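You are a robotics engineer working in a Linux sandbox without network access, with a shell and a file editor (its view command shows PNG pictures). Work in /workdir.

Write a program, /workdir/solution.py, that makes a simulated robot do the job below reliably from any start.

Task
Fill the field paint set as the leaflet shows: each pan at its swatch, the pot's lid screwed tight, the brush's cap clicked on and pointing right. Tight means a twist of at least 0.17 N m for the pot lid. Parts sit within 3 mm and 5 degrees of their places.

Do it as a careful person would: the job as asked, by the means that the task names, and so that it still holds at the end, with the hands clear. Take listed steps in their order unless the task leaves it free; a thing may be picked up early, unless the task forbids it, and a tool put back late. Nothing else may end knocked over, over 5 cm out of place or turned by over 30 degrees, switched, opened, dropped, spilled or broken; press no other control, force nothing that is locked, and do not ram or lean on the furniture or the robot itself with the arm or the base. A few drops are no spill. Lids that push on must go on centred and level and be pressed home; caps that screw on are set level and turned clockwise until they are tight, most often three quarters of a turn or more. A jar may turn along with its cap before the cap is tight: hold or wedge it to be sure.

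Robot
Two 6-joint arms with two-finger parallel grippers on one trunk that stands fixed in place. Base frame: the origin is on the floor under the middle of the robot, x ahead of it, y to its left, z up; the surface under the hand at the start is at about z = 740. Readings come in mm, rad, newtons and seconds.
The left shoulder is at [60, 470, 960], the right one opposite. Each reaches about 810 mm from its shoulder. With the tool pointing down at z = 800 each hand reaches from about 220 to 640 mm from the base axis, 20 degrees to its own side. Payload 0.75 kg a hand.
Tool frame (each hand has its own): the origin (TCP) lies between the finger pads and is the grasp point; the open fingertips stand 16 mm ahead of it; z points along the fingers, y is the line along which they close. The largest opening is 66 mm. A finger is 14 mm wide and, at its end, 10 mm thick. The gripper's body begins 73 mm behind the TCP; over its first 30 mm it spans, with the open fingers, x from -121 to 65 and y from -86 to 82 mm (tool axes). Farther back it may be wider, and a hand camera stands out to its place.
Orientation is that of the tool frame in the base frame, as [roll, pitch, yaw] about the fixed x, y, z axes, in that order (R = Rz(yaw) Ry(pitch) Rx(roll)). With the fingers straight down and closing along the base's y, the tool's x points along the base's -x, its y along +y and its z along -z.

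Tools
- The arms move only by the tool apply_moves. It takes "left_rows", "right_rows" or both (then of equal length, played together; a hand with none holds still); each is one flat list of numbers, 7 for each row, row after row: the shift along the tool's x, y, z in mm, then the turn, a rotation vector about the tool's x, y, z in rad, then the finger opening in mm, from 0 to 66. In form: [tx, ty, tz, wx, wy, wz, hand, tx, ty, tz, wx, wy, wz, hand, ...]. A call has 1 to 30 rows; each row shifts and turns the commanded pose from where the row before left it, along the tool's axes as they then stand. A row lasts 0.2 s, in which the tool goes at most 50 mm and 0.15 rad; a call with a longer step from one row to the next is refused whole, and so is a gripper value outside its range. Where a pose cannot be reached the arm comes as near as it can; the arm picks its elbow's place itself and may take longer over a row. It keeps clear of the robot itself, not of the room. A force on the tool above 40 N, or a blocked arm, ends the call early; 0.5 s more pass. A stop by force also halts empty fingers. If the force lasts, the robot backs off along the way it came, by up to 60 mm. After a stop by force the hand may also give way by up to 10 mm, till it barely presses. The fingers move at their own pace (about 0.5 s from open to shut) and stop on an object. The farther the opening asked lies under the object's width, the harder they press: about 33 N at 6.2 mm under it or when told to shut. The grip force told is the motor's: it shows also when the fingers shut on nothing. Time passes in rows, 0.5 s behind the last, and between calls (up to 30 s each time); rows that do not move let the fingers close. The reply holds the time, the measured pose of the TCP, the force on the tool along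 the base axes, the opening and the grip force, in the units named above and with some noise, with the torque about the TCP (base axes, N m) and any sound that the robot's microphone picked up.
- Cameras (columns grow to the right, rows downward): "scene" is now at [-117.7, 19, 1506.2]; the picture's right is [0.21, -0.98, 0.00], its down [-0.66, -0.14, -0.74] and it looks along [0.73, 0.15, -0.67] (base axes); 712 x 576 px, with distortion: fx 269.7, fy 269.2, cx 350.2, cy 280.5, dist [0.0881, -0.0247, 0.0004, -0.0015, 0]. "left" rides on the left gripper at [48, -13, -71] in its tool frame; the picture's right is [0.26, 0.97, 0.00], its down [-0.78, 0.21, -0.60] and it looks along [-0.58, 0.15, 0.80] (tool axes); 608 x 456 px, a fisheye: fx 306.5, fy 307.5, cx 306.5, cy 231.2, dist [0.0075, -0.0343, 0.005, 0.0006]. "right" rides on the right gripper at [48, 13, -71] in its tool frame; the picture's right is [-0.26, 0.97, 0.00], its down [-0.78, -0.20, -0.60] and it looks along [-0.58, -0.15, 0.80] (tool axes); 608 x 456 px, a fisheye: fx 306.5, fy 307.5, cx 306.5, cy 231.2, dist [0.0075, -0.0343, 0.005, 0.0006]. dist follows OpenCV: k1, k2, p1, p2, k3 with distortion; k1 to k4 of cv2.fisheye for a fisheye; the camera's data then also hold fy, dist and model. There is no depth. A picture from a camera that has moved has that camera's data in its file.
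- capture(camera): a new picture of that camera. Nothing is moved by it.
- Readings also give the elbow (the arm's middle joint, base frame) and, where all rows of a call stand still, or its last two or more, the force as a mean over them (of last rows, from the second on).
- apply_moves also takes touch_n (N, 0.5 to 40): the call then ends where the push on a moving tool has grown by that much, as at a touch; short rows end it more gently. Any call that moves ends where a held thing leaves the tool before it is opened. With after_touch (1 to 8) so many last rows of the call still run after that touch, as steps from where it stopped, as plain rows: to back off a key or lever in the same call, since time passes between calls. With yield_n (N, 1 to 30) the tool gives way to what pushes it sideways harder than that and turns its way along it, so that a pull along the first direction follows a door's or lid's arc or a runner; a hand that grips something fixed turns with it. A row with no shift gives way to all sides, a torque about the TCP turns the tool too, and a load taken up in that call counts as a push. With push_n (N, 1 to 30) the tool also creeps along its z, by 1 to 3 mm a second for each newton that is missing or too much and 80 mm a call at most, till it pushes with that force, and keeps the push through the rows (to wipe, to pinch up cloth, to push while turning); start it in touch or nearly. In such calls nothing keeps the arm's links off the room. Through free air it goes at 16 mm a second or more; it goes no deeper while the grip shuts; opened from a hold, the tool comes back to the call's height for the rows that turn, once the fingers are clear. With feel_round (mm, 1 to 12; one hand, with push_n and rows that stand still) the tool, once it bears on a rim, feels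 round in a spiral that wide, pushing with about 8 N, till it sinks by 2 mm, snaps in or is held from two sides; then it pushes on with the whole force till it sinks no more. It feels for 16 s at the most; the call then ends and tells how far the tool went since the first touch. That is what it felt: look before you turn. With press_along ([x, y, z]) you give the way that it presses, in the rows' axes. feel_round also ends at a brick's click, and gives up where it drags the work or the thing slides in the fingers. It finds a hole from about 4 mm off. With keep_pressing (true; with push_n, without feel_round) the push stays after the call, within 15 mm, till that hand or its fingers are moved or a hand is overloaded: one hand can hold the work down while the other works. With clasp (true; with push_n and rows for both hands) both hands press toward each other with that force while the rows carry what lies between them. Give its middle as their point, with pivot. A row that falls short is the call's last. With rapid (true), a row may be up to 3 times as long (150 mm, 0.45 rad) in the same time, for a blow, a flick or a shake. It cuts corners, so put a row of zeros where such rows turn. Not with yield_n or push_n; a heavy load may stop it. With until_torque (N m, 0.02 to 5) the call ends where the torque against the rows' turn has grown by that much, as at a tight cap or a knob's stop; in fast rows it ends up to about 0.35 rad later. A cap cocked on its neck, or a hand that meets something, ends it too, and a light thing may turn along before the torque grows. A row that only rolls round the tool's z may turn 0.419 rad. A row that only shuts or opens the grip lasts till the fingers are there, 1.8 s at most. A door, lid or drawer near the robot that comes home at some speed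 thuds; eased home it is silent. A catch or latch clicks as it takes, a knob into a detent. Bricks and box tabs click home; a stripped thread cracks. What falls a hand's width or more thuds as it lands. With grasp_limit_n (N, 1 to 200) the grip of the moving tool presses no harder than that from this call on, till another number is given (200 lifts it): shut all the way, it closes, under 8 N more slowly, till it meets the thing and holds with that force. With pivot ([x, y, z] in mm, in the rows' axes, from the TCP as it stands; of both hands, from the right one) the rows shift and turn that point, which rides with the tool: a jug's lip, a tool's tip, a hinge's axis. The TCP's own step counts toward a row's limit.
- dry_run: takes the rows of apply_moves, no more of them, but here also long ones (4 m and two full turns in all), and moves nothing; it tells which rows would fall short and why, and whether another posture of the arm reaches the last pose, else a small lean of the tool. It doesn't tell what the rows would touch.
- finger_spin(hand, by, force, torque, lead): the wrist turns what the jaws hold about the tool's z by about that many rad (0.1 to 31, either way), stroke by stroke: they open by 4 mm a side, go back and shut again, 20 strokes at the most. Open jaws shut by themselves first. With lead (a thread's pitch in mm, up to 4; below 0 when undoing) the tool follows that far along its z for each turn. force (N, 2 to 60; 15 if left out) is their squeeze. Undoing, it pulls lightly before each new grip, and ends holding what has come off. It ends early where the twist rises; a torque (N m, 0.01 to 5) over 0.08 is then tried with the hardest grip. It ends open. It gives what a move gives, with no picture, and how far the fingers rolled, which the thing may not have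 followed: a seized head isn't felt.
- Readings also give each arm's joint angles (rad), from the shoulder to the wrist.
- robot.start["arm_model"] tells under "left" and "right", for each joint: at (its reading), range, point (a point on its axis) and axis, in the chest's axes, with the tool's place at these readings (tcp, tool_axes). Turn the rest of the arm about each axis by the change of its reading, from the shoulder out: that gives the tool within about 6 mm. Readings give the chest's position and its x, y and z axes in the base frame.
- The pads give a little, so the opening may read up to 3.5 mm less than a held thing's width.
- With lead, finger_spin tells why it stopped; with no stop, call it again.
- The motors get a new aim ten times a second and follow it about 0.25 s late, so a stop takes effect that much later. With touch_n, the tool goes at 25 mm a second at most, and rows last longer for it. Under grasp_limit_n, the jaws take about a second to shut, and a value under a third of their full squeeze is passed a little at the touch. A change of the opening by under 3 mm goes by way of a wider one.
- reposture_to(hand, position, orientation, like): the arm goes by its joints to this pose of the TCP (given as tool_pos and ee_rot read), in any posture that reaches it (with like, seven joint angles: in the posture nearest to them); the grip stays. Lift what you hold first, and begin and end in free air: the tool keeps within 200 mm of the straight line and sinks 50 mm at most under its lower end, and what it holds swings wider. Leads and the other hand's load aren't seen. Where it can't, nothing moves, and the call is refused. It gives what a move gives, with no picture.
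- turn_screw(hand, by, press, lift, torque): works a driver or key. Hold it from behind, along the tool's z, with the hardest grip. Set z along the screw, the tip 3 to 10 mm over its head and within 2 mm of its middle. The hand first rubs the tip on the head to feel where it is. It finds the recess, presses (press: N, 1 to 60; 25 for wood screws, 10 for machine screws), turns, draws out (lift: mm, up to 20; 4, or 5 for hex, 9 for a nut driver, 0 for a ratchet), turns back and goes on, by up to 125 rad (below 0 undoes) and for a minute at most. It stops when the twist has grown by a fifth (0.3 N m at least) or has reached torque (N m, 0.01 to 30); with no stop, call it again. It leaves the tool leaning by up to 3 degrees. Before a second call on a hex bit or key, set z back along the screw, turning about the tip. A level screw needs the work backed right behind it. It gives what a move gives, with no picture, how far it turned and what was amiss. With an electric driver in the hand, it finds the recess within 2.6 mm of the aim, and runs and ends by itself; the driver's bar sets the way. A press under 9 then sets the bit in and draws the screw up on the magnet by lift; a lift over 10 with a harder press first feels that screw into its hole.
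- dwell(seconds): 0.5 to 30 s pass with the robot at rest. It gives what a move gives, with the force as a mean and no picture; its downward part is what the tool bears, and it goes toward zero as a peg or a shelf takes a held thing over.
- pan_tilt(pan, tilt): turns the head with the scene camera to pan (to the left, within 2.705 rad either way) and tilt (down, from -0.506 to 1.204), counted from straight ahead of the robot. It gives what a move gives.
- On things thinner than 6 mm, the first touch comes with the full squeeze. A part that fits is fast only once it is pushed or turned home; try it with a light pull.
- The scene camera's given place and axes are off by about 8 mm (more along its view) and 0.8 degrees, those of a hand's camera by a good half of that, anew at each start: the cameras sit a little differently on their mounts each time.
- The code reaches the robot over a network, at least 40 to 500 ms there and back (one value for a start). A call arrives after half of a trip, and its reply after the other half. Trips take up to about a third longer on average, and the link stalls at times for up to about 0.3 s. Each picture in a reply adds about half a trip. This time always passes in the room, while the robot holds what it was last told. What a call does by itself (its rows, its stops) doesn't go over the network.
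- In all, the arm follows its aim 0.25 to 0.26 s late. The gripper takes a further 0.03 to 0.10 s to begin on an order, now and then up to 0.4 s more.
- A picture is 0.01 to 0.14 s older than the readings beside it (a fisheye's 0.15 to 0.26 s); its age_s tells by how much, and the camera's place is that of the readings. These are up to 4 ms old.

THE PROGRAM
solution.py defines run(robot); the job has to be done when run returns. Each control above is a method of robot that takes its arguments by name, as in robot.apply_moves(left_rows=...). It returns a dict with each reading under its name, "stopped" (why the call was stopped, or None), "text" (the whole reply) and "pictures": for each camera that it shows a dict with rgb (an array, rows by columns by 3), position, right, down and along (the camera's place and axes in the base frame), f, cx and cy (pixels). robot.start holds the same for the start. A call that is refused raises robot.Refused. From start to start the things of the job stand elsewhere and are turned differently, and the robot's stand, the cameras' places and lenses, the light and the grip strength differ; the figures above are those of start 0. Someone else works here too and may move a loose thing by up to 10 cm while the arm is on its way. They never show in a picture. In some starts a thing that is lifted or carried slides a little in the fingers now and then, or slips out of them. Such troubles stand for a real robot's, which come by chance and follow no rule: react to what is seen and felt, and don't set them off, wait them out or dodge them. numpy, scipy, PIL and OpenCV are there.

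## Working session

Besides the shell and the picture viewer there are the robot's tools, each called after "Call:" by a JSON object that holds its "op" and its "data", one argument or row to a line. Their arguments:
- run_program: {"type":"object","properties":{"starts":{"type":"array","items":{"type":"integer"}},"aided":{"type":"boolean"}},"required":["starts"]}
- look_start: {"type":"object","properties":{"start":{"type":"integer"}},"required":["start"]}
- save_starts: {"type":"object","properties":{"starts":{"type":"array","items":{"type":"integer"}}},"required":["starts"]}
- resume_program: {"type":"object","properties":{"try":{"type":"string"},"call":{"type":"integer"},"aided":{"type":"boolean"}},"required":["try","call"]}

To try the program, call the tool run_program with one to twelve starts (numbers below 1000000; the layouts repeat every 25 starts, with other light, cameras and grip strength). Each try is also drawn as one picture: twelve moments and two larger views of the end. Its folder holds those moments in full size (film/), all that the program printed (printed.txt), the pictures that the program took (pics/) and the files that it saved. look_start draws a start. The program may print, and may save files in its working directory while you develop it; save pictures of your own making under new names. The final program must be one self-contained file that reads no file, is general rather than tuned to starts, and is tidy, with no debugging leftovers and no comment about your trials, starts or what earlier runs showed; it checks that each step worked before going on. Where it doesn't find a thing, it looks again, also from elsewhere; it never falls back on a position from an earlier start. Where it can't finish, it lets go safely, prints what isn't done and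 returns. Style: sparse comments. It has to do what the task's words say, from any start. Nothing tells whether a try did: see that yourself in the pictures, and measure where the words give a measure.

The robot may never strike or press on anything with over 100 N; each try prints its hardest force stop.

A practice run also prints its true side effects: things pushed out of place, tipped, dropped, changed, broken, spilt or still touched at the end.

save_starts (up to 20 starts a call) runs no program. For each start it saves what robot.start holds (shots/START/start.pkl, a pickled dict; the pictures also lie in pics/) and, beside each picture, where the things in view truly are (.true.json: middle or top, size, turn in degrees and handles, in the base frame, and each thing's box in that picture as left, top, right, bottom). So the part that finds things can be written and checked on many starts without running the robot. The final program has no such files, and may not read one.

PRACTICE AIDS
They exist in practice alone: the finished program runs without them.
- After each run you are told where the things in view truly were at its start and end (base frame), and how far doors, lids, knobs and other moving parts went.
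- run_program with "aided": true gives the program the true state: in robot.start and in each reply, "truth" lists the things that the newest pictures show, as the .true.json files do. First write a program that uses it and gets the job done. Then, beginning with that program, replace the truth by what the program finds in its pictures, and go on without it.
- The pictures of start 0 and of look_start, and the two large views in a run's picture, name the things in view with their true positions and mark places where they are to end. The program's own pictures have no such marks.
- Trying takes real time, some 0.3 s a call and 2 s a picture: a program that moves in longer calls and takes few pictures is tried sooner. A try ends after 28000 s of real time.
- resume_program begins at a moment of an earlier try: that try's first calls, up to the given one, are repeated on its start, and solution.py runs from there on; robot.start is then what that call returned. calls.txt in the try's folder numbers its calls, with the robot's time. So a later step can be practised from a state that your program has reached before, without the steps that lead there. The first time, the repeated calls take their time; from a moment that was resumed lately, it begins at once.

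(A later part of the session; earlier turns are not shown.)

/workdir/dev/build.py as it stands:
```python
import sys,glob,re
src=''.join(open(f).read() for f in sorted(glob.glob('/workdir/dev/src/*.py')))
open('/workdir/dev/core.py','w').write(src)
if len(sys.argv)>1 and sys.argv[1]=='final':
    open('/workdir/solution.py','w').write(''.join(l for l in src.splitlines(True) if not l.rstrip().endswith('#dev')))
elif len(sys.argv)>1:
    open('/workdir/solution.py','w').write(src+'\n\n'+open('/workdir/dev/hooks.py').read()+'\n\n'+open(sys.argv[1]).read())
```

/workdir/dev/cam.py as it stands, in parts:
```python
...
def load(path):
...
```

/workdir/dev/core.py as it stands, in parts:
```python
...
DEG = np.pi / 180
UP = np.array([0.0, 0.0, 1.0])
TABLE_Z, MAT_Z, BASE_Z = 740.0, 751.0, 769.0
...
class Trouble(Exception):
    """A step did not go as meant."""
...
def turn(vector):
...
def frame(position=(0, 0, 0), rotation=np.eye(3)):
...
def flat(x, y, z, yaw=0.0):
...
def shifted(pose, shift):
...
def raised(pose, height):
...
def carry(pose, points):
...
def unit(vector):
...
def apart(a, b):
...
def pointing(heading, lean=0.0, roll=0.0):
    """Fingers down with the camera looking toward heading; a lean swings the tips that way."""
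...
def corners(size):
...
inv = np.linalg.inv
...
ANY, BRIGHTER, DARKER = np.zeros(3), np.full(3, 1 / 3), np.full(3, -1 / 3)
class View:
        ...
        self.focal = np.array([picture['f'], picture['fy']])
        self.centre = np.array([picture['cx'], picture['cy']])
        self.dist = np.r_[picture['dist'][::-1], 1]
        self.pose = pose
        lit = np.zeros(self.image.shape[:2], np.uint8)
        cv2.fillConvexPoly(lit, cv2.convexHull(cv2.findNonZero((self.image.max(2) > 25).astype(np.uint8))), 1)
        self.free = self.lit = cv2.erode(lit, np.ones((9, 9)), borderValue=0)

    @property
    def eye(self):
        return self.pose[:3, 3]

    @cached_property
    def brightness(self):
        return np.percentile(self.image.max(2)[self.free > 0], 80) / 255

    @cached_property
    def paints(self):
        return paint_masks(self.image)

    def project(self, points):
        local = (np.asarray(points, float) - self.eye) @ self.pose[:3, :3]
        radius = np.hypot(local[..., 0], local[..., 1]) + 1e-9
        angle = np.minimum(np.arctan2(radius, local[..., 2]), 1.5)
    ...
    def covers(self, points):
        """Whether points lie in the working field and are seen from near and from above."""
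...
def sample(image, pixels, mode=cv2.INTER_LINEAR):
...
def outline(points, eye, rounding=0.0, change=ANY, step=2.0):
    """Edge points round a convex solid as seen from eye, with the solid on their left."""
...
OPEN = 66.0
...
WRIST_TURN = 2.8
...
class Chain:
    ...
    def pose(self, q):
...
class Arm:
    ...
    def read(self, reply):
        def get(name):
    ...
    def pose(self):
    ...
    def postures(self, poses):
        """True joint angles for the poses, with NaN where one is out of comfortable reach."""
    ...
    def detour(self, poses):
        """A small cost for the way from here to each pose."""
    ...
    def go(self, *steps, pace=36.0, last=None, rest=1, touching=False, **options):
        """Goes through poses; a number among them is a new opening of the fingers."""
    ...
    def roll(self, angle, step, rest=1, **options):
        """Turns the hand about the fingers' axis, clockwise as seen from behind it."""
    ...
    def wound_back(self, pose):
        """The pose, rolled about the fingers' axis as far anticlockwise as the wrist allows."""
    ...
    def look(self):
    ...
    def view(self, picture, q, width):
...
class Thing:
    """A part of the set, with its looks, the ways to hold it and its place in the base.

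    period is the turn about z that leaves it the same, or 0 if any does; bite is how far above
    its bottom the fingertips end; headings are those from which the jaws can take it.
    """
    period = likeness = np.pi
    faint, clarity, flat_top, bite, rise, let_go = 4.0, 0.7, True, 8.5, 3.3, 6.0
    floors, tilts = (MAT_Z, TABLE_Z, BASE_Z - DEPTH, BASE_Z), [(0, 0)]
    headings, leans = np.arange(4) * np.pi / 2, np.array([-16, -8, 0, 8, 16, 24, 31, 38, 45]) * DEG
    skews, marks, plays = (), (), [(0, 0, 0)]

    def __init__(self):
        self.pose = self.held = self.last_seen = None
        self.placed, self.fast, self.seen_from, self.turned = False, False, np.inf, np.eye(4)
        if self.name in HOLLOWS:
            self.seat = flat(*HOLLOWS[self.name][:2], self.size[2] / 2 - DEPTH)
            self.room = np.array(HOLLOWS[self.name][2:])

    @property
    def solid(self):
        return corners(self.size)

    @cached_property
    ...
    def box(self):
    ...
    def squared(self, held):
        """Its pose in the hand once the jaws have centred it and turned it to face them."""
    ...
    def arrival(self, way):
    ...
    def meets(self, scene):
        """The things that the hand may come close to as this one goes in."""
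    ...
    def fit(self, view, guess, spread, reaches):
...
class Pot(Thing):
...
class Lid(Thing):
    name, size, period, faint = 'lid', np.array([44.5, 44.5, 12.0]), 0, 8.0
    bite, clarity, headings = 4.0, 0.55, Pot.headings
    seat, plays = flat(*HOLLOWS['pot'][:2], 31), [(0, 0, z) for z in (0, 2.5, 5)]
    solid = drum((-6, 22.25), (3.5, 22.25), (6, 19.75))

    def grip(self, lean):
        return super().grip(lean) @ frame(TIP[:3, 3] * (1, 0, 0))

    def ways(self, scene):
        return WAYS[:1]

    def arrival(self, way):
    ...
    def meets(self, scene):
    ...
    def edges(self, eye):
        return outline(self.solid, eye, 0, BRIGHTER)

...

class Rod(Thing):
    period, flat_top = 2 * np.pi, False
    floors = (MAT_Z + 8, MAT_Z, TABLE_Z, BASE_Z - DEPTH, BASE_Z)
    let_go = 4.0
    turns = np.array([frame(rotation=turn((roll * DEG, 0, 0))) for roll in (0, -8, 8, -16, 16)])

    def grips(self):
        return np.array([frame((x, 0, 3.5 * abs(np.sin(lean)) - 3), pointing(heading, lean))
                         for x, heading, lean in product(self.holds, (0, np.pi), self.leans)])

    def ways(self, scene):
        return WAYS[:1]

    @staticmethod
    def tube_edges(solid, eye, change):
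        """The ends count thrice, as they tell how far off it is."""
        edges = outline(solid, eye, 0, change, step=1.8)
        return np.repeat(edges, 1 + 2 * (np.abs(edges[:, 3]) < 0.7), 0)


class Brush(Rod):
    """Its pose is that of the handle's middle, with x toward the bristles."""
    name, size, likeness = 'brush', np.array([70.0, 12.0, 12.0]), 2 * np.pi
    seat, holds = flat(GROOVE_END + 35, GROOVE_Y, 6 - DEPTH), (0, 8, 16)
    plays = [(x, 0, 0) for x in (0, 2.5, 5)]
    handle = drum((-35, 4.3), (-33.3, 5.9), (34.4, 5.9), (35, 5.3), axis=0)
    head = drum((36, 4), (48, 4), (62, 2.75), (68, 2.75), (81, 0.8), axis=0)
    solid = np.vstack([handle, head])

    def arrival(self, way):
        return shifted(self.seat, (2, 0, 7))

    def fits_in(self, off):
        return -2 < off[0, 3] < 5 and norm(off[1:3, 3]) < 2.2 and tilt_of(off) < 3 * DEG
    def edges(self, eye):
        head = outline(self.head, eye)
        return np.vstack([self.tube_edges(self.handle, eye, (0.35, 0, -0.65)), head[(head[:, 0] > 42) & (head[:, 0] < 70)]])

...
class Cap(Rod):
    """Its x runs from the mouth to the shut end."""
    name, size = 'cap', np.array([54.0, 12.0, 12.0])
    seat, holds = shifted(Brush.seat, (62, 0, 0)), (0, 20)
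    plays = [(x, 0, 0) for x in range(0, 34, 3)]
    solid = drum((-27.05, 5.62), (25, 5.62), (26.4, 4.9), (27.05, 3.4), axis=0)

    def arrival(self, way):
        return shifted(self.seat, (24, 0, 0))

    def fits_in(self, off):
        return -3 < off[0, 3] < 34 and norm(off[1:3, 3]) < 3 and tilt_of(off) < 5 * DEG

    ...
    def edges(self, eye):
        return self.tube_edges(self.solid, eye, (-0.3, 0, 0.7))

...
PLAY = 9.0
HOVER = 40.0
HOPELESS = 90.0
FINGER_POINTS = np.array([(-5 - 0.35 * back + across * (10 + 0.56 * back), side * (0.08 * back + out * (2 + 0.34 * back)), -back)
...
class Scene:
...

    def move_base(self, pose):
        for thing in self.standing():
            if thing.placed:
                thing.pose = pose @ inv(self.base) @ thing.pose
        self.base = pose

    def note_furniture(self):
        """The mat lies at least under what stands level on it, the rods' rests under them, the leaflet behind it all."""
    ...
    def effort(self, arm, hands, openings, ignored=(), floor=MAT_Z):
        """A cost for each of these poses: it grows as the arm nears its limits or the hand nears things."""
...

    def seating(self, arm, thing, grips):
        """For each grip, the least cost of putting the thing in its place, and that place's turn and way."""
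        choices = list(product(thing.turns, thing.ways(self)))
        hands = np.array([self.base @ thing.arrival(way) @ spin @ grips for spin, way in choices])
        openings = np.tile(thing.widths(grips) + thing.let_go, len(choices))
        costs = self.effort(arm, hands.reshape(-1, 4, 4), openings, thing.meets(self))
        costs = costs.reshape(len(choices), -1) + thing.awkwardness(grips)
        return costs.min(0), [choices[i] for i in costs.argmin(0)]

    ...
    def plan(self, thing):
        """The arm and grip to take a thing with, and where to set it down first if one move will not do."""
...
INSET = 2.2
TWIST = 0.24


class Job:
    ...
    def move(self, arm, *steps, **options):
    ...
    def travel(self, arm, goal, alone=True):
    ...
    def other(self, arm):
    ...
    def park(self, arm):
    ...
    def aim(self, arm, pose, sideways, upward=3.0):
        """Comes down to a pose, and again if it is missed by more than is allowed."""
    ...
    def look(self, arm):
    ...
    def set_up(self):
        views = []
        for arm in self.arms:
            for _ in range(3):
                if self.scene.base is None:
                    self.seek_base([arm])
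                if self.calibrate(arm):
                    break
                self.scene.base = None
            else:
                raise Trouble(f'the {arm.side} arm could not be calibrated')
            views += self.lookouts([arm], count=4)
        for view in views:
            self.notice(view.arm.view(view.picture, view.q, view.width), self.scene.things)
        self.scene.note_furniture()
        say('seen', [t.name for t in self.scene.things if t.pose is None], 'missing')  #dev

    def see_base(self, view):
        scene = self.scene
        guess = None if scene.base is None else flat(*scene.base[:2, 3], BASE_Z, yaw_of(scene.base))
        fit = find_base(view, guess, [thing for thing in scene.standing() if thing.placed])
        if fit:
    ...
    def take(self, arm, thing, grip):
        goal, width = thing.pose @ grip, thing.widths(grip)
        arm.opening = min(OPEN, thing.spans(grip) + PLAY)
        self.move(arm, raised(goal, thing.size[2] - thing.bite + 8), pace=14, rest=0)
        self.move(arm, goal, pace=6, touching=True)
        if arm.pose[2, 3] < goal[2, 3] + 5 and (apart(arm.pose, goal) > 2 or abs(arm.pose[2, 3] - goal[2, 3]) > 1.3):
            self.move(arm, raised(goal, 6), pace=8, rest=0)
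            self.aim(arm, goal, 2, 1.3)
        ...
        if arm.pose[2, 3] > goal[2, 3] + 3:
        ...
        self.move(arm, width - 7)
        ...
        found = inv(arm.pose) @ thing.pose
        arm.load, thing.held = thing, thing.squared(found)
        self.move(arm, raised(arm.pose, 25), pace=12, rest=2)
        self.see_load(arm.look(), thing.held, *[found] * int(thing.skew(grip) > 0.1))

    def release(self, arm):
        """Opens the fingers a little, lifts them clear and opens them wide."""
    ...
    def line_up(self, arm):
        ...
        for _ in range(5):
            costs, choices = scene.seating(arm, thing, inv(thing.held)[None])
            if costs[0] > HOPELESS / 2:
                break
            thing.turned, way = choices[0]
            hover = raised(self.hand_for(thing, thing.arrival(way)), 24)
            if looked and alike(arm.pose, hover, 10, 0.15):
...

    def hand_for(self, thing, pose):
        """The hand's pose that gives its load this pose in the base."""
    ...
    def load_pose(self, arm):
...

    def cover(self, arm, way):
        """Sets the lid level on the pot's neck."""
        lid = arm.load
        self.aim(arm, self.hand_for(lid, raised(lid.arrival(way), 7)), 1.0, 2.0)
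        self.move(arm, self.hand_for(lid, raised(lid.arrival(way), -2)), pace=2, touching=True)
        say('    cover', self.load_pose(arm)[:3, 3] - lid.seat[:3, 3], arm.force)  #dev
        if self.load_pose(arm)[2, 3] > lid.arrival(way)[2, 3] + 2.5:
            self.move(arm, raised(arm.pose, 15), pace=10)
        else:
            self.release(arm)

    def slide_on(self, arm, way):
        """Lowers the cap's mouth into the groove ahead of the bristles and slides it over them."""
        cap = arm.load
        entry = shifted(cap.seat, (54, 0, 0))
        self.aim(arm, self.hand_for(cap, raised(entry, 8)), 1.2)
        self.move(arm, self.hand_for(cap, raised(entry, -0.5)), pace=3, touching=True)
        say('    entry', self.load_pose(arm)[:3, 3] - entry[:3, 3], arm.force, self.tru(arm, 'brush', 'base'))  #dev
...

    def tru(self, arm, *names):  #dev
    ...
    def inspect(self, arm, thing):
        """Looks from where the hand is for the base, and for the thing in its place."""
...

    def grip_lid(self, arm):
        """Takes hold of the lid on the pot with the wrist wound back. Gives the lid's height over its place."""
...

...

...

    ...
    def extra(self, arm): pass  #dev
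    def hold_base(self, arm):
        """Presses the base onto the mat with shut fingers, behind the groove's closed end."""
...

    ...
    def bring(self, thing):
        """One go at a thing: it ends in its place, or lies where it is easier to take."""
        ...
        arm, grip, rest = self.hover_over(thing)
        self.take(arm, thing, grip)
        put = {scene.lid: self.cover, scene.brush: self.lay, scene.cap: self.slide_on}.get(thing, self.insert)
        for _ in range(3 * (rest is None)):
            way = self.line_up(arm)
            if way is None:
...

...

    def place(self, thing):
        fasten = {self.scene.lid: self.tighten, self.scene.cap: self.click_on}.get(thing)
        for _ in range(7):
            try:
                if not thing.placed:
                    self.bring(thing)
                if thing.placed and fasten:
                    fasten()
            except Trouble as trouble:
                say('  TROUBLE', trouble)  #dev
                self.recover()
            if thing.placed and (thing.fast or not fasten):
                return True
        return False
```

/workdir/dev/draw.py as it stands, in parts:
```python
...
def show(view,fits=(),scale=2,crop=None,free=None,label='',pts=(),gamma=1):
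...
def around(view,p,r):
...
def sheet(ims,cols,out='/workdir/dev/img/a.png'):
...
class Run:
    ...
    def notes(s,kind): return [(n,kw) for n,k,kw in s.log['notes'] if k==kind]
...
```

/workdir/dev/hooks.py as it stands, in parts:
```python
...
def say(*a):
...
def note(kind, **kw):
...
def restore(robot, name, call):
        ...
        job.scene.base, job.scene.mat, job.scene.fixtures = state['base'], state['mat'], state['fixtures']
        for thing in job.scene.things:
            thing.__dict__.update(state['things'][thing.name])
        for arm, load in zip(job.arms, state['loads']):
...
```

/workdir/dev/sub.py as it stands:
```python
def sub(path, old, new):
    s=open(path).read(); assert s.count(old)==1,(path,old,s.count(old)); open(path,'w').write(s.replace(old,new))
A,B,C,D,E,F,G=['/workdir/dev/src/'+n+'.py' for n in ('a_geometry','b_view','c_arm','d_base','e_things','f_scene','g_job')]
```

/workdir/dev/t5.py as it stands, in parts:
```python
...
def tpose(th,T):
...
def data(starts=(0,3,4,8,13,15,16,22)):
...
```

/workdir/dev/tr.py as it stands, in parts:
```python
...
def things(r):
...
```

View /workdir/dev/img/a.png

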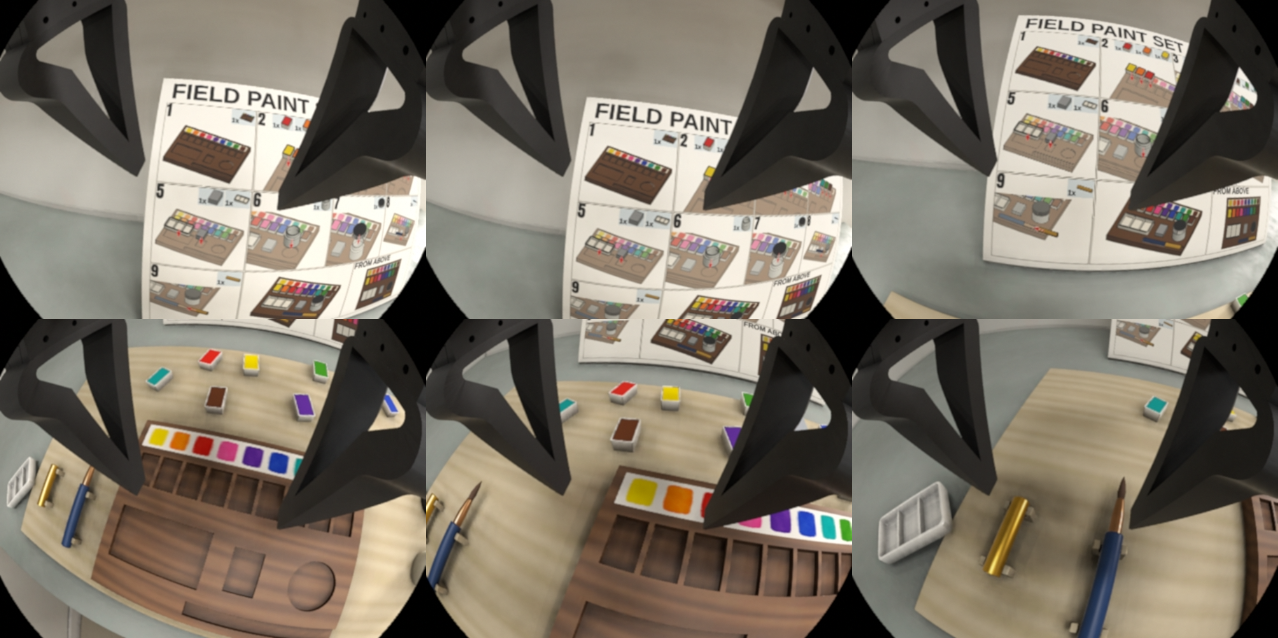

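```bash
cd /workdir/dev && export OMP_NUM_THREADS=1 OPENBLAS_NUM_THREADS=1 && python3 - <<'EOF'
from sub import *
sub(E,"(-35, 4.3), (-33.3, 5.9), (34.4, 5.9), (35, 5.3)","(-35, 4.1), (-33.3, 5.7), (34.4, 5.7), (35, 5.1)")
sub(E,"(0.35, 0, -0.65)","(0.5, 0, -0.5)")
sub(E,"(-0.3, 0, 0.7)","(-0.35, 0, 0.65)")
EOF
python3 build.py; cat > v11.py <<'EOF'
from tr import *
ims=[]
for nm in ('016_start3','016_start8','017_start3','017_start4','017_start8'):
    R=Run(nm)
    N=[(n,kw) for n,kw in R.notes('sits') if kw['name']=='lid' and n in R.views]
    for n,kw in N[:2]+N[-1:]:
        v=R.view(n);th=Lid();f=th.fit(v,kw['pose'],(1,1,1,.02,.02,.04),(4,2))
        ims.append(show(v,[f],scale=1.25,crop=around(v,carry(kw['pose'],(0,0,-8)),100),label=f'{nm} {n} {f.share:.2f}',gamma=.7))
sheet(ims[:15],5)
EOF
timeout 200 python3 v11.py
```

```text
(no output)
```

View /workdir/dev/img/a.png

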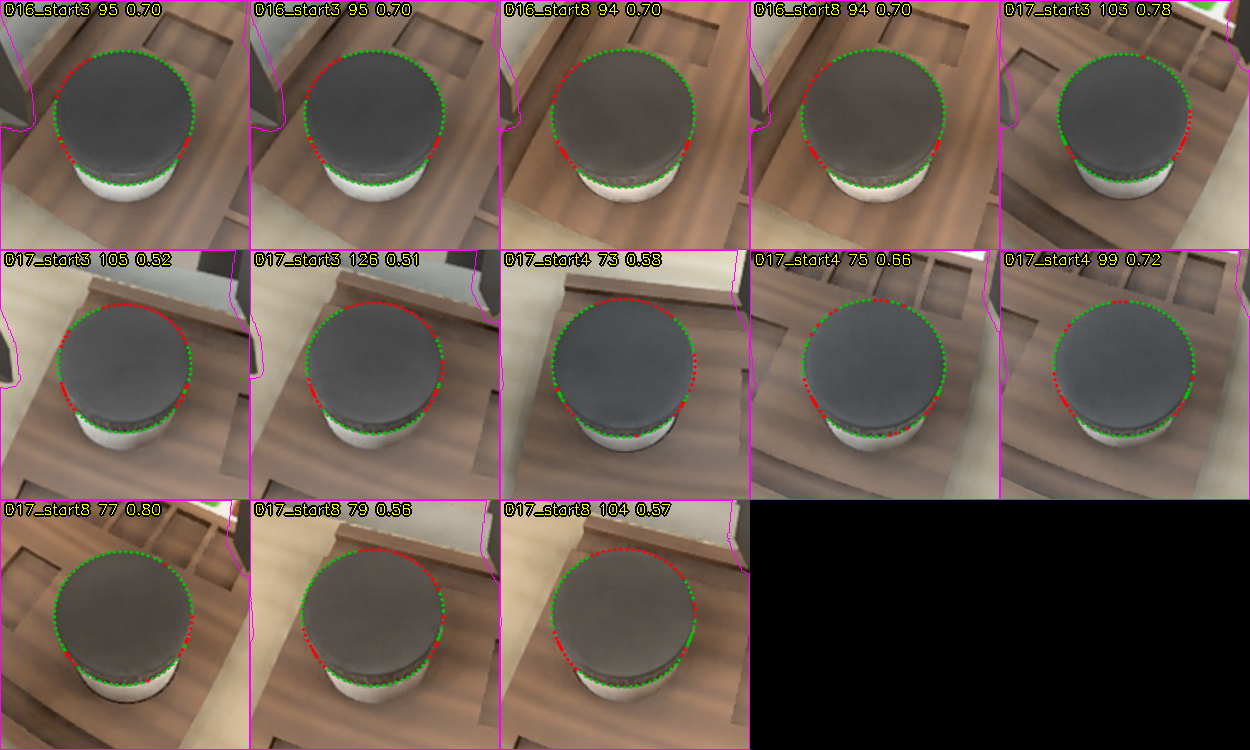

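```bash
cd /workdir && for r in 016_start3 016_start4 016_start8 017_start3 017_start4 017_start8; do echo == $r; grep -n -B4 -A3 " cover " runs/$r/log.txt | cut -c1-150 | head -26; grep "sits pot" runs/$r/log.txt; done
```

```text
== 016_start3
 58  217s   sits pot [ 0.15 -0.46  0.73] [ 0.25 -0.3   1.  ] 0.99 1.00 58
== 016_start4
 60  225s   sits pot [-0.03  0.21  0.56] [ 0.14 -0.27  0.04] 0.98 1.00 60
== 016_start8
 56  196s   sits pot [0.28 0.06 0.61] [ 0.34 -0.43  0.81] 0.98 1.00 56
== 017_start3
30- 65  241s     base [381.07 -23.14 768.94] -92.86 0.14 0.95 292
31- 66  243s     aim [0.7  1.54 0.45] [0.04 0.04 0.15]
32- 67  245s     aim [-1.16 -1.59 -1.04] [-0.09  0.08 -0.09]
33- 68  246s     aim [0.45 0.87 1.01] [ 0.2  -0.13  0.2 ]
34: 69  249s     cover [-2.19  2.07  8.87] [ 0.9 -0.1  7. ]
35- 72  254s     held [ 0.25 -0.    0.45] [ 0.42  2.99 -0.21] 0.75 0.72 72
36- 72  254s     base [381.17 -23.21 768.9 ] -92.86 0.17 0.95 295
37- 74  258s     held [ 0.01 -0.02 -0.03] [ 0.03  0.   -0.01] 0.74 0.72 74
--
53- 96  309s     held [ 0.03  0.02 -0.04] [ 0.01 -0.08  0.01] 0.69 0.73 96
54- 96  309s     base [381.06 -23.14 768.93] -92.81 0.19 0.94 285
55- 97  312s     aim [ 1.02  1.27 -0.43] [ 0.21 -0.11  0.25]
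56- 98  313s     aim [-0.6   0.65 -0.97] [-0.01  0.18 -0.26]
57: 99  316s     cover [-1.15  1.34  5.15] [1.  1.9 7.5]
58-103  322s     base [381.54 -23.28 769.26] -92.85 0.20 0.96 473
59-103  322s   sits lid [-1.07  1.22  4.51] [ 0.36  0.45 -0.06] 0.78 1.00 103
60-105  329s     base [380.27 -23.98 768.92] -92.79 0.08 0.96 335
 56  219s   sits pot [ 0.61 -0.38  0.5 ] [-0.11  0.51  0.04] 0.99 1.00 56
== 017_start4
30- 65  244s     held [-0.92 -0.05 -0.5 ] [ 0.04 -0.25  0.  ] 0.97 0.73 65
31- 67  250s     held [-0.12 -0.03 -0.15] [ 0.03 -0.1   0.02] 0.93 0.73 67
32- 67  250s     base [355.44 -91.71 769.45] 92.78 0.24 0.97 261
33- 68  252s     aim [-0.1  -0.03  0.07] [-0.06 -0.15  0.01]
34: 69  254s     cover [ 1.15 -1.49  5.77] [0.3 0.  4.5]
35- 73  259s     base [355.62 -91.58 769.64] 92.79 0.32 0.95 311
36- 73  259s   sits lid [ 0.66 -1.03  4.39] [-0.09 -0.59  0.46] 0.58 1.00 73
37- 75  266s     base [355.33 -91.92 769.39] 92.78 0.36 0.94 443
 58  228s   sits pot [ 0.11 -0.18  0.48] [-0.25 -0.48 -0.28] 0.98 1.00 58
== 017_start8
28- 63  231s     held [-0.06 -0.08 -0.33] [ 0.02 -0.22 -0.01] 1.00 0.72 63
29- 65  236s     held [ 0.    0.04 -0.11] [ 0.02 -0.11  0.01] 0.84 0.72 65
30- 65  237s     base [341.84 -56.87 768.93] -89.60 0.20 0.97 332
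31- 66  238s     aim [-0.1   0.8   0.33] [ 0.02 -0.18  0.13]
32: 67  241s     cover [-1.39  2.56  9.94] [-1.  -2.5 14.1]
33- 70  247s     held [ 0.02  0.01 -0.05] [ 0.02 -0.07  0.  ] 0.84 0.72 70
34- 70  247s     base [342.28 -56.6  768.73] -89.58 0.21 0.96 327
35- 71  249s     aim [ 0.35  1.16 -0.9 ] [ 0.12  0.09 -0.11]
36- 72  250s     aim [ 0.6   0.39 -0.61] [-0.07 -0.11 -0.11]
37: 73  253s     cover [-1.36  0.54  6.27] [-0.1 -0.8  7.1]
38- 77  259s     base [342.08 -56.34 768.83] -89.60 0.18 0.98 499
39- 77  259s   sits lid [-1.31  1.33  4.58] [0.4  0.61 0.37] 0.80 1.00 77
40- 79  265s     base [341.29 -57.4  768.86] -89.61 0.28 0.97 315
 56  216s   sits pot [-0.48  0.24  0.65] [-0.14  0.43  0.65] 0.98 1.00 56
```

```bash
cd /workdir/dev && export OMP_NUM_THREADS=1 OPENBLAS_NUM_THREADS=1 && cat > t16.py <<'EOF'
from tr import *
cases=[]
for nm in ('016_start3','016_start4','016_start8','017_start3','017_start4','017_start8'):
    R=Run(nm)
    for kind in('held','sits'):
        for n,kw in R.notes(kind):
            if kw['name']=='lid' and n in R.views: cases.append((kind,R.view(n),kw['pose']))
import t5
for s,T,V,W in t5.data():
    th=Lid();P0,_=t5.tpose(th,T)
    for v in V:
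        P=W[v.arm.side]@P0
        if (sample(v.free,v.project(carry(P,corners(th.size))),cv2.INTER_NEAREST)>0).all() and v.covers(P[:3,3])[0]: cases.append(('free',v,P))
for ch in [BRIGHTER,(1,0,0),(1,0,-.3),(1,0,-.5),(1,-.2,-.4),(1,0,-.7)]:
  for faint in (5,8):
    th=Lid();th.faint=faint;th.edges=lambda eye:outline(th.solid,eye,0,ch);out={}
    for kind,v,P in cases:
        f=th.fit(v,P,(2,2,1.2,0.02,0.02,0.15),(7,5,3,2,2))
        out.setdefault(kind,[]).append((f.share,f.quality,f.pose[2,3]-P[2,3]))
    print(ch,faint,' | '.join('%s n%d sh %.2f min %.2f q %.2f z %.1f'%(k,len(o),*np.mean(o,0)[:1],np.min(o,0)[0],*np.mean(o,0)[1:]) for k,o in out.items()))
EOF
timeout 500 python3 t16.py
```

```text
[0.33 0.33 0.33] 5 held n28 sh 0.86 min 0.63 q 0.78 z 0.1 | sits n18 sh 0.70 min 0.56 q 0.59 z -0.2 | free n32 sh 0.99 min 0.88 q 0.93 z -0.5
[0.33 0.33 0.33] 8 held n28 sh 0.83 min 0.51 q 0.75 z 0.1 | sits n18 sh 0.61 min 0.37 q 0.50 z 0.0 | free n32 sh 0.99 min 0.88 q 0.92 z -0.5
(1, 0, 0) 5 held n28 sh 0.91 min 0.72 q 0.82 z 0.1 | sits n18 sh 0.78 min 0.67 q 0.67 z -0.1 | free n32 sh 0.99 min 0.88 q 0.93 z -0.6
(1, 0, 0) 8 held n28 sh 0.89 min 0.68 q 0.80 z 0.1 | sits n18 sh 0.74 min 0.63 q 0.63 z -0.1 | free n32 sh 0.99 min 0.88 q 0.93 z -0.6
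(1, 0, -0.3) 5 held n28 sh 0.92 min 0.72 q 0.84 z 0.2 | sits n18 sh 0.82 min 0.70 q 0.70 z -0.1 | free n32 sh 0.99 min 0.88 q 0.93 z -0.6
(1, 0, -0.3) 8 held n28 sh 0.90 min 0.68 q 0.81 z 0.2 | sits n18 sh 0.76 min 0.62 q 0.63 z -0.1 | free n32 sh 0.99 min 0.88 q 0.93 z -0.6
(1, 0, -0.5) 5 held n28 sh 0.94 min 0.72 q 0.85 z 0.2 | sits n18 sh 0.85 min 0.75 q 0.73 z -0.0 | free n32 sh 0.99 min 0.89 q 0.93 z -0.6
(1, 0, -0.5) 8 held n28 sh 0.91 min 0.70 q 0.81 z 0.2 | sits n18 sh 0.79 min 0.68 q 0.64 z -0.0 | free n32 sh 0.99 min 0.89 q 0.93 z -0.6
(1, -0.2, -0.4) 5 held n28 sh 0.94 min 0.70 q 0.85 z 0.2 | sits n18 sh 0.87 min 0.78 q 0.74 z -0.0 | free n32 sh 0.99 min 0.89 q 0.93 z -0.7
(1, -0.2, -0.4) 8 held n28 sh 0.91 min 0.61 q 0.80 z 0.2 | sits n18 sh 0.77 min 0.61 q 0.62 z 0.0 | free n32 sh 0.99 min 0.85 q 0.92 z -0.7
(1, 0, -0.7) 5 held n28 sh 0.95 min 0.68 q 0.86 z 0.2 | sits n18 sh 0.90 min 0.78 q 0.78 z 0.0 | free n32 sh 0.99 min 0.89 q 0.93 z -0.7
(1, 0, -0.7) 8 held n28 sh 0.93 min 0.63 q 0.81 z 0.2 | sits n18 sh 0.83 min 0.75 q 0.65 z 0.1 | free n32 sh 0.99 min 0.85 q 0.92 z -0.7
```

```bash
cd /workdir/dev && export OMP_NUM_THREADS=1 OPENBLAS_NUM_THREADS=1 && python3 - <<'EOF'
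from sub import *
sub(E,"""    skews, marks, plays = (), (), [(0, 0, 0)]

    def __init__(self):
        self.pose = self.held = self.last_seen = None
        self.placed, self.fast, self.seen_from, self.turned = False, False, np.inf, np.eye(4)
""","""    skews, marks, plays, fastening = (), (), [(0, 0, 0)], None

    def __init__(self):
        self.pose = self.held = self.last_seen = None
        self.placed, self.fast, self.seen_from, self.turned = False, False, np.inf, np.eye(4)
""")
sub(E,"""    @property
    def solid(self):
        return corners(self.size)
""","""    @property
    def done(self):
        return self.placed and (self.fast or not self.fastening)

    @property
    def solid(self):
        return corners(self.size)
""")
sub(E,"""np.array([44.5, 44.5, 12.0]), 0, 8.0
    bite, clarity, headings = 4.0, 0.55, Pot.headings
""","""np.array([44.5, 44.5, 12.0]), 0, 5.0
    bite, clarity, headings, fastening = 4.0, 0.62, Pot.headings, 'screwed on'
    floors = Thing.floors + (BASE_Z + 29,)
""")
sub(E,"outline(self.solid, eye, 0, BRIGHTER)","outline(self.solid, eye, 0, (1, 0, -0.6))")
sub(E,"""

class Rod(Thing):""","""

class ShutPot(Thing):
    \"\"\"The pot with the lid run down on it; it is held by the lid.\"\"\"
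    name, size, period, faint, clarity = 'pot', Pot.size, 0, Lid.faint, Lid.clarity
    bite, rise, headings, leans, fastening = 34.0, Pot.rise, Pot.headings, [0], 'screwed tight'
    lid, top = Lid(), frame((0, 0, 16))
    solid = np.vstack([Pot.solid, carry(top, Lid.solid)])
    feature, pattern = staticmethod(Lid.feature), staticmethod(Lid.pattern)

    def grip(self, lean):
        return self.top @ self.lid.grip(lean)

    def widths(self, grips):
        return self.lid.widths(grips)

    def edges(self, eye):
        lid = self.lid.edges(eye - self.top[:3, 3]) + np.r_[self.top[:3, 3], np.zeros(6)]
        body = outline(np.vstack([Pot.shell, 0.94 * self.solid]), eye, 1.4)
        return lid if self.held is None else np.vstack([lid, body[body[:, 2] < 5]])

    def looks_right(self, view, pose):
        return self.lid.looks_right(view, pose @ self.top)


class Rod(Thing):""")
sub(E,"""    seat, holds = shifted(Brush.seat, (62, 0, 0)), (0, 20)
""","""    seat, holds, fastening = shifted(Brush.seat, (62, 0, 0)), (0, 20), 'clicked on'
""")
sub(F,"""    def move_base(self, pose):""","""    def shut_pot(self):
        \"\"\"From here on pot and lid are one thing.\"\"\"
        shut = ShutPot()
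        shut.pose, shut.last_seen, shut.placed = self.lid.pose @ inv(shut.top), self.lid.last_seen, True
        at = self.things.index(self.pot)
        self.things[at:at + 2] = [shut]
        self.pot = shut

    def move_base(self, pose):""")
sub(F,"""    def seating(self, arm, thing, grips):""","""    def seating(self, arm, thing, grips, from_here=False):""")
sub(F,"""        costs = self.effort(arm, hands.reshape(-1, 4, 4), openings, thing.meets(self))
        costs = costs.reshape""","""        hands = hands.reshape(-1, 4, 4)
        costs = self.effort(arm, hands, openings, thing.meets(self))
        if from_here:
            costs += 2 * arm.detour(frame(UP * LINED_UP) @ hands)
        costs = costs.reshape""")
sub(F,"HOVER = 40.0\n","HOVER, LINED_UP = 40.0, 24.0\n")
sub(G,"inv(thing.held)[None])\n            if costs[0]","inv(thing.held)[None], from_here=True)\n            if costs[0]")
sub(G,"thing.arrival(way)), 24)","thing.arrival(way)), LINED_UP)")
sub(G,"TWIST = 0.24\n","TWIST = 0.35\nSIDE_GRIP = frame((7, 0, -7), pointing(0, np.pi / 2))\nSTANDOFF = frame((0, 0, -100))\n")
sub(G,"""        self.scene.note_furniture()
        say('seen', [t.name for t in self.scene.things if t.pose is None], 'missing')  #dev
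""","""        say('seen', [t.name for t in self.scene.things if t.pose is None], 'missing')  #dev
        for rod in (self.scene.brush, self.scene.cap):
            if rod.pose is None:
                self.seek(rod)
        self.scene.note_furniture()
""")
sub(G,"        arm.load, thing.held = thing, thing.squared(found)\n","        arm.load, thing.held, thing.placed = thing, thing.squared(found), False\n")
s=open(G).read()
a,b=s.index("    def cover(self"),s.index("    def slide_on(self")
s=s[:a]+'''    def cover(self, arm, way):
        """Sets the lid level on the pot's neck; where it bears on the rim it is drawn to the middle."""
        lid = arm.load
        on_neck = lid.arrival(way)
        self.aim(arm, self.hand_for(lid, raised(on_neck, 7)), 1.0, 2.0)
        shift = np.array([0, 0, 0.5])
        for _ in range(4):
            self.move(arm, self.hand_for(lid, shifted(on_neck, shift)), pace=2, touching=True)
            miss = self.load_pose(arm)[:3, 3] - on_neck[:3, 3]
            say('    cover', miss, arm.force, self.tru(arm, 'pot'))  #dev
            if miss[2] < 2.3:
                self.release(arm)
                return
            shift[:2] -= 1.5 * unit(miss[:2])
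        self.move(arm, raised(arm.pose, 15), pace=10)

'''+s[b:]
a,b=s.index("    def grip_lid(self"),s.index("    def hold_base(self")
s=s[:a]+'''    def over_lid(self, arm):
        """Looks at the lid from above with the wrist wound back. Gives the pose that grips it."""
        lid = self.scene.lid

        def grip():
            return arm.wound_back(flat(*lid.pose[:3, 3]) @ lid.grip(0))

        arm.opening = OPEN
        for _ in range(3):
            self.travel(arm, raised(grip(), 30))
            if self.inspect(arm, lid) and apart(arm.pose, grip()) < 10:
                return grip()
        raise Trouble('the lid was not seen on the pot')

    def twist(self, arm, angle, step, torque, **options):
        """Turns the lid clockwise. Tells whether that twist was met."""
        z, q = arm.pose[2, 3], arm.q[5]  #dev
        arm.roll(angle, step, until_torque=torque, **options)
        say('    twist', torque, 'turned', arm.q[5] - q, 'dz', arm.pose[2, 3] - z, arm.force, arm.moment, self.tru(arm, 'pot'), self.heard(arm))  #dev
        if arm.stopped and 'torque' not in arm.stopped:
            raise Trouble(f'the {arm.side} arm was stopped: {arm.stopped}')
        return bool(arm.stopped)

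    def heard(self, arm):  #dev
        return [l for l in arm.text.split('\\n') if not l.startswith(('left', 'right', 'time_s', 'chest', 'head', 'truth'))]  #dev

    def run_down(self):
        """Turns the lid down its thread stroke by stroke, pressing the pot lightly into its hollow."""
        scene, lid = self.scene, self.scene.lid
        arm = min(self.arms, key=lambda arm: scene.seating(arm, lid, lid.grip(0)[None])[0][0])
        met = False
        for _ in range(5):
            grip = self.over_lid(arm)
            height = carry(inv(scene.base @ lid.seat), lid.pose[:3, 3])[2]
            say('   height', height)  #dev
            if height < 0.7 + met:
                lid.fast = True
                return
            arm.opening = lid.size[0] + PLAY
            self.move(arm, raised(grip, 12), pace=12, rest=0)
            self.aim(arm, grip, 1.2, 1.3)
            self.move(arm, lid.size[0] - 8)
            if not arm.holding:
                raise Trouble('the fingers did not close on the lid')
            arm.roll(0, 1, rest=4, push_n=10, keep_pressing=True)
            met = self.twist(arm, 2 * WRIST_TURN, 0.2, 0.1, push_n=10)
            self.move(arm, arm.pose, touching=True)
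            self.move(arm, lid.size[0] + PLAY)
            self.move(arm, raised(arm.pose, 20), pace=10, rest=0)

    def meeting(self, arm, holder):
        """The pose, aslant, in which one hand can hold the pot's side while the other turns the lid."""
        poses = np.array([frame((x, y, z), turn(UP * (aside - 90 * holder.outward) * DEG) @ turn((0, 45 * DEG, 0)))
                          for x, y, z, aside in product((350, 410, 470), range(-80, 81, 40), (830, 860), (-15, 0, 15))])
        costs = sum(self.scene.effort(who, poses @ grip, OPEN)
                    for who, grip in ((holder, SIDE_GRIP), (holder, SIDE_GRIP @ STANDOFF), (arm, arm.load.grip(0))))
        say('  meeting', poses[costs.argmin()][:3, 3], costs.min())  #dev
        return poses[costs.argmin()]

    def tighten(self, arm):
        """The other hand holds the pot's body while this one twists the lid tight."""
        pot, holder = arm.load, self.other(arm)
        meeting = self.meeting(arm, holder)
        self.travel(arm, arm.wound_back(meeting @ pot.grip(0)))
        holder.opening = OPEN
        self.travel(holder, meeting @ SIDE_GRIP @ STANDOFF, alone=False)
        pose = arm.pose @ pot.held
        view = holder.look()
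        fit = pot.fit(view, pose, (3, 3, 3, 0.02, 0.02, 0.02), (10, 7, 4, 3, 2))
        say('    side', (inv(meeting) @ pose)[:3, 3], (inv(meeting) @ fit.pose)[:3, 3], float(fit.share), float(fit.seen), view.call)  #dev
        note('side', pose=fit.pose, prior=pose)  #dev
        grip = frame(fit.pose[:3, 3], meeting[:3, :3]) @ SIDE_GRIP
        try:
            if fit.share < 0.5:
                raise Trouble('the pot was not seen under its lid')
            self.move(holder, grip @ frame((0, 0, -35)), pace=16, rest=0)
            self.move(holder, grip, pace=8)
            self.move(holder, pot.size[0] - 8)
            say('    holder', (inv(grip) @ holder.pose)[:3, 3], holder.width, holder.force, self.tru(holder, 'pot'))  #dev
            if not pot.size[0] - 5 < holder.width < pot.size[0] + 1:
                raise Trouble('the fingers did not close on the pot')
            self.extra(arm)  #dev
            pot.fast = self.twist(arm, 3.4, 0.12, TWIST)
        finally:
            holder.go(OPEN)
            holder.go(grip @ STANDOFF, pace=16)

    def extra(self, arm): pass  #dev
'''+s[b:]
a=s.index("    def place(self")
s=s[:a]+'''    def place(self, thing):
        fasten = {self.scene.lid: self.run_down, self.scene.cap: self.click_on}.get(thing)
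        for _ in range(8):
            if thing.done:
                break
            try:
                if thing.placed and fasten:
                    fasten()
                else:
                    self.bring(thing)
            except Trouble as trouble:
                say('  TROUBLE', trouble)  #dev
                self.recover()
        return thing.done
'''
open(G,'w').write(s)
sub(G,"""        self.take(arm, thing, grip)
        put =""","""        self.take(arm, thing, grip)
        if isinstance(thing, ShutPot) and not thing.fast:
            self.tighten(arm)
        put =""")
EOF
cat > x10.py <<'EOF'
def extra(self,arm):
    for torque in (0.1,0.17,0.24):
        if not self.twist(arm,2,0.1,torque): break
Job.extra=extra
_seek=Job.seek
def seek(self,thing,n=[0]):
    n[0]+=1
    if n[0]>2: raise RuntimeError('too many seeks')
    _seek(self,thing)
Job.seek=seek
_rec=Job.recover
def recover(self,n=[0]):
    n[0]+=1
    if n[0]>3: raise RuntimeError('too many troubles')
    _rec(self)
Job.recover=recover
@logged
def run(robot):
    job=Job(robot);job.set_up();s=job.scene
    for name in ('pot','lid','pot','brush','cap'):
        t=getattr(s,name);say('==',t.name);ok=job.place(t);say('==',t.name,ok)
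        if not ok: break
        if name=='lid': s.shut_pot()
    for a in job.arms: job.park(a)
EOF
python3 - <<'EOF'
s=open('/workdir/dev/hooks.py').read()
s=s.replace("""        for thing in job.scene.things:
            thing.__dict__""","""        if 'lid' not in state['things']:
            job.scene.lid.pose = np.eye(4)
            job.scene.shut_pot()
        for thing in job.scene.things:
            thing.__dict__""")
open('/workdir/dev/hooks.py','w').write(s)
EOF
python3 build.py x10.py && cat > p4.py <<'EOF'
from p1 import *
for s in (8,4,0):
    S=scene(s)
    for th in S.things[:13]: th.pose=S.base@th.seat;th.placed=True
    S.shut_pot();c,a,g,rest=S.plan(S.pot);print(c,a.side,rest)
    J=Job.__new__(Job);J.arms=S.arms;J.scene=S;a.load=S.pot;S.pot.held=inv(g)
    h=J.other(a);M=J.meeting(a,h);print(M,a.postures(a.wound_back(M@S.pot.grip(0))),h.postures(M@SIDE_GRIP),h.postures(M@SIDE_GRIP@STANDOFF))
    print(S.pot.edges(np.array([150,0,80.])).shape,S.pot.box[1])
EOF
timeout 200 python3 p4.py
```

```text
2.477128139017941 right None
[[  0.     1.     0.   410.  ]
 [ -0.71   0.    -0.71 -80.  ]
 [ -0.71   0.     0.71 860.  ]
 [  0.     0.     0.     1.  ]] [[ 0.58  0.44  1.8   1.07  0.74 -2.8 ]] [[ 0.85  0.8   1.19  0.82  0.69 -1.25]] [[ 0.75  0.53  1.43  0.83  0.77 -1.31]]
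(131, 9) [44.5 44.5 42. ]
2.7005934574958457 right None
[[  0.     1.     0.   410.  ]
 [ -0.71   0.    -0.71 -80.  ]
 [ -0.71   0.     0.71 860.  ]
 [  0.     0.     0.     1.  ]] [[ 0.58  0.44  1.8   1.07  0.74 -2.8 ]] [[ 0.85  0.8   1.19  0.82  0.69 -1.25]] [[ 0.75  0.53  1.43  0.83  0.77 -1.31]]
(131, 9) [44.5 44.5 42. ]
2.6774483092214187 left None
[[  0.    -1.     0.   410.  ]
 [  0.71   0.     0.71  80.  ]
 [ -0.71   0.     0.71 860.  ]
 [  0.     0.     0.     1.  ]] [[0.58 0.44 1.8  1.07 0.74 2.8 ]] [[ 0.85  0.8   1.19  0.82  0.69 -1.25]] [[ 0.75  0.53  1.43  0.83  0.77 -1.31]]
(131, 9) [44.5 44.5 42. ]
```

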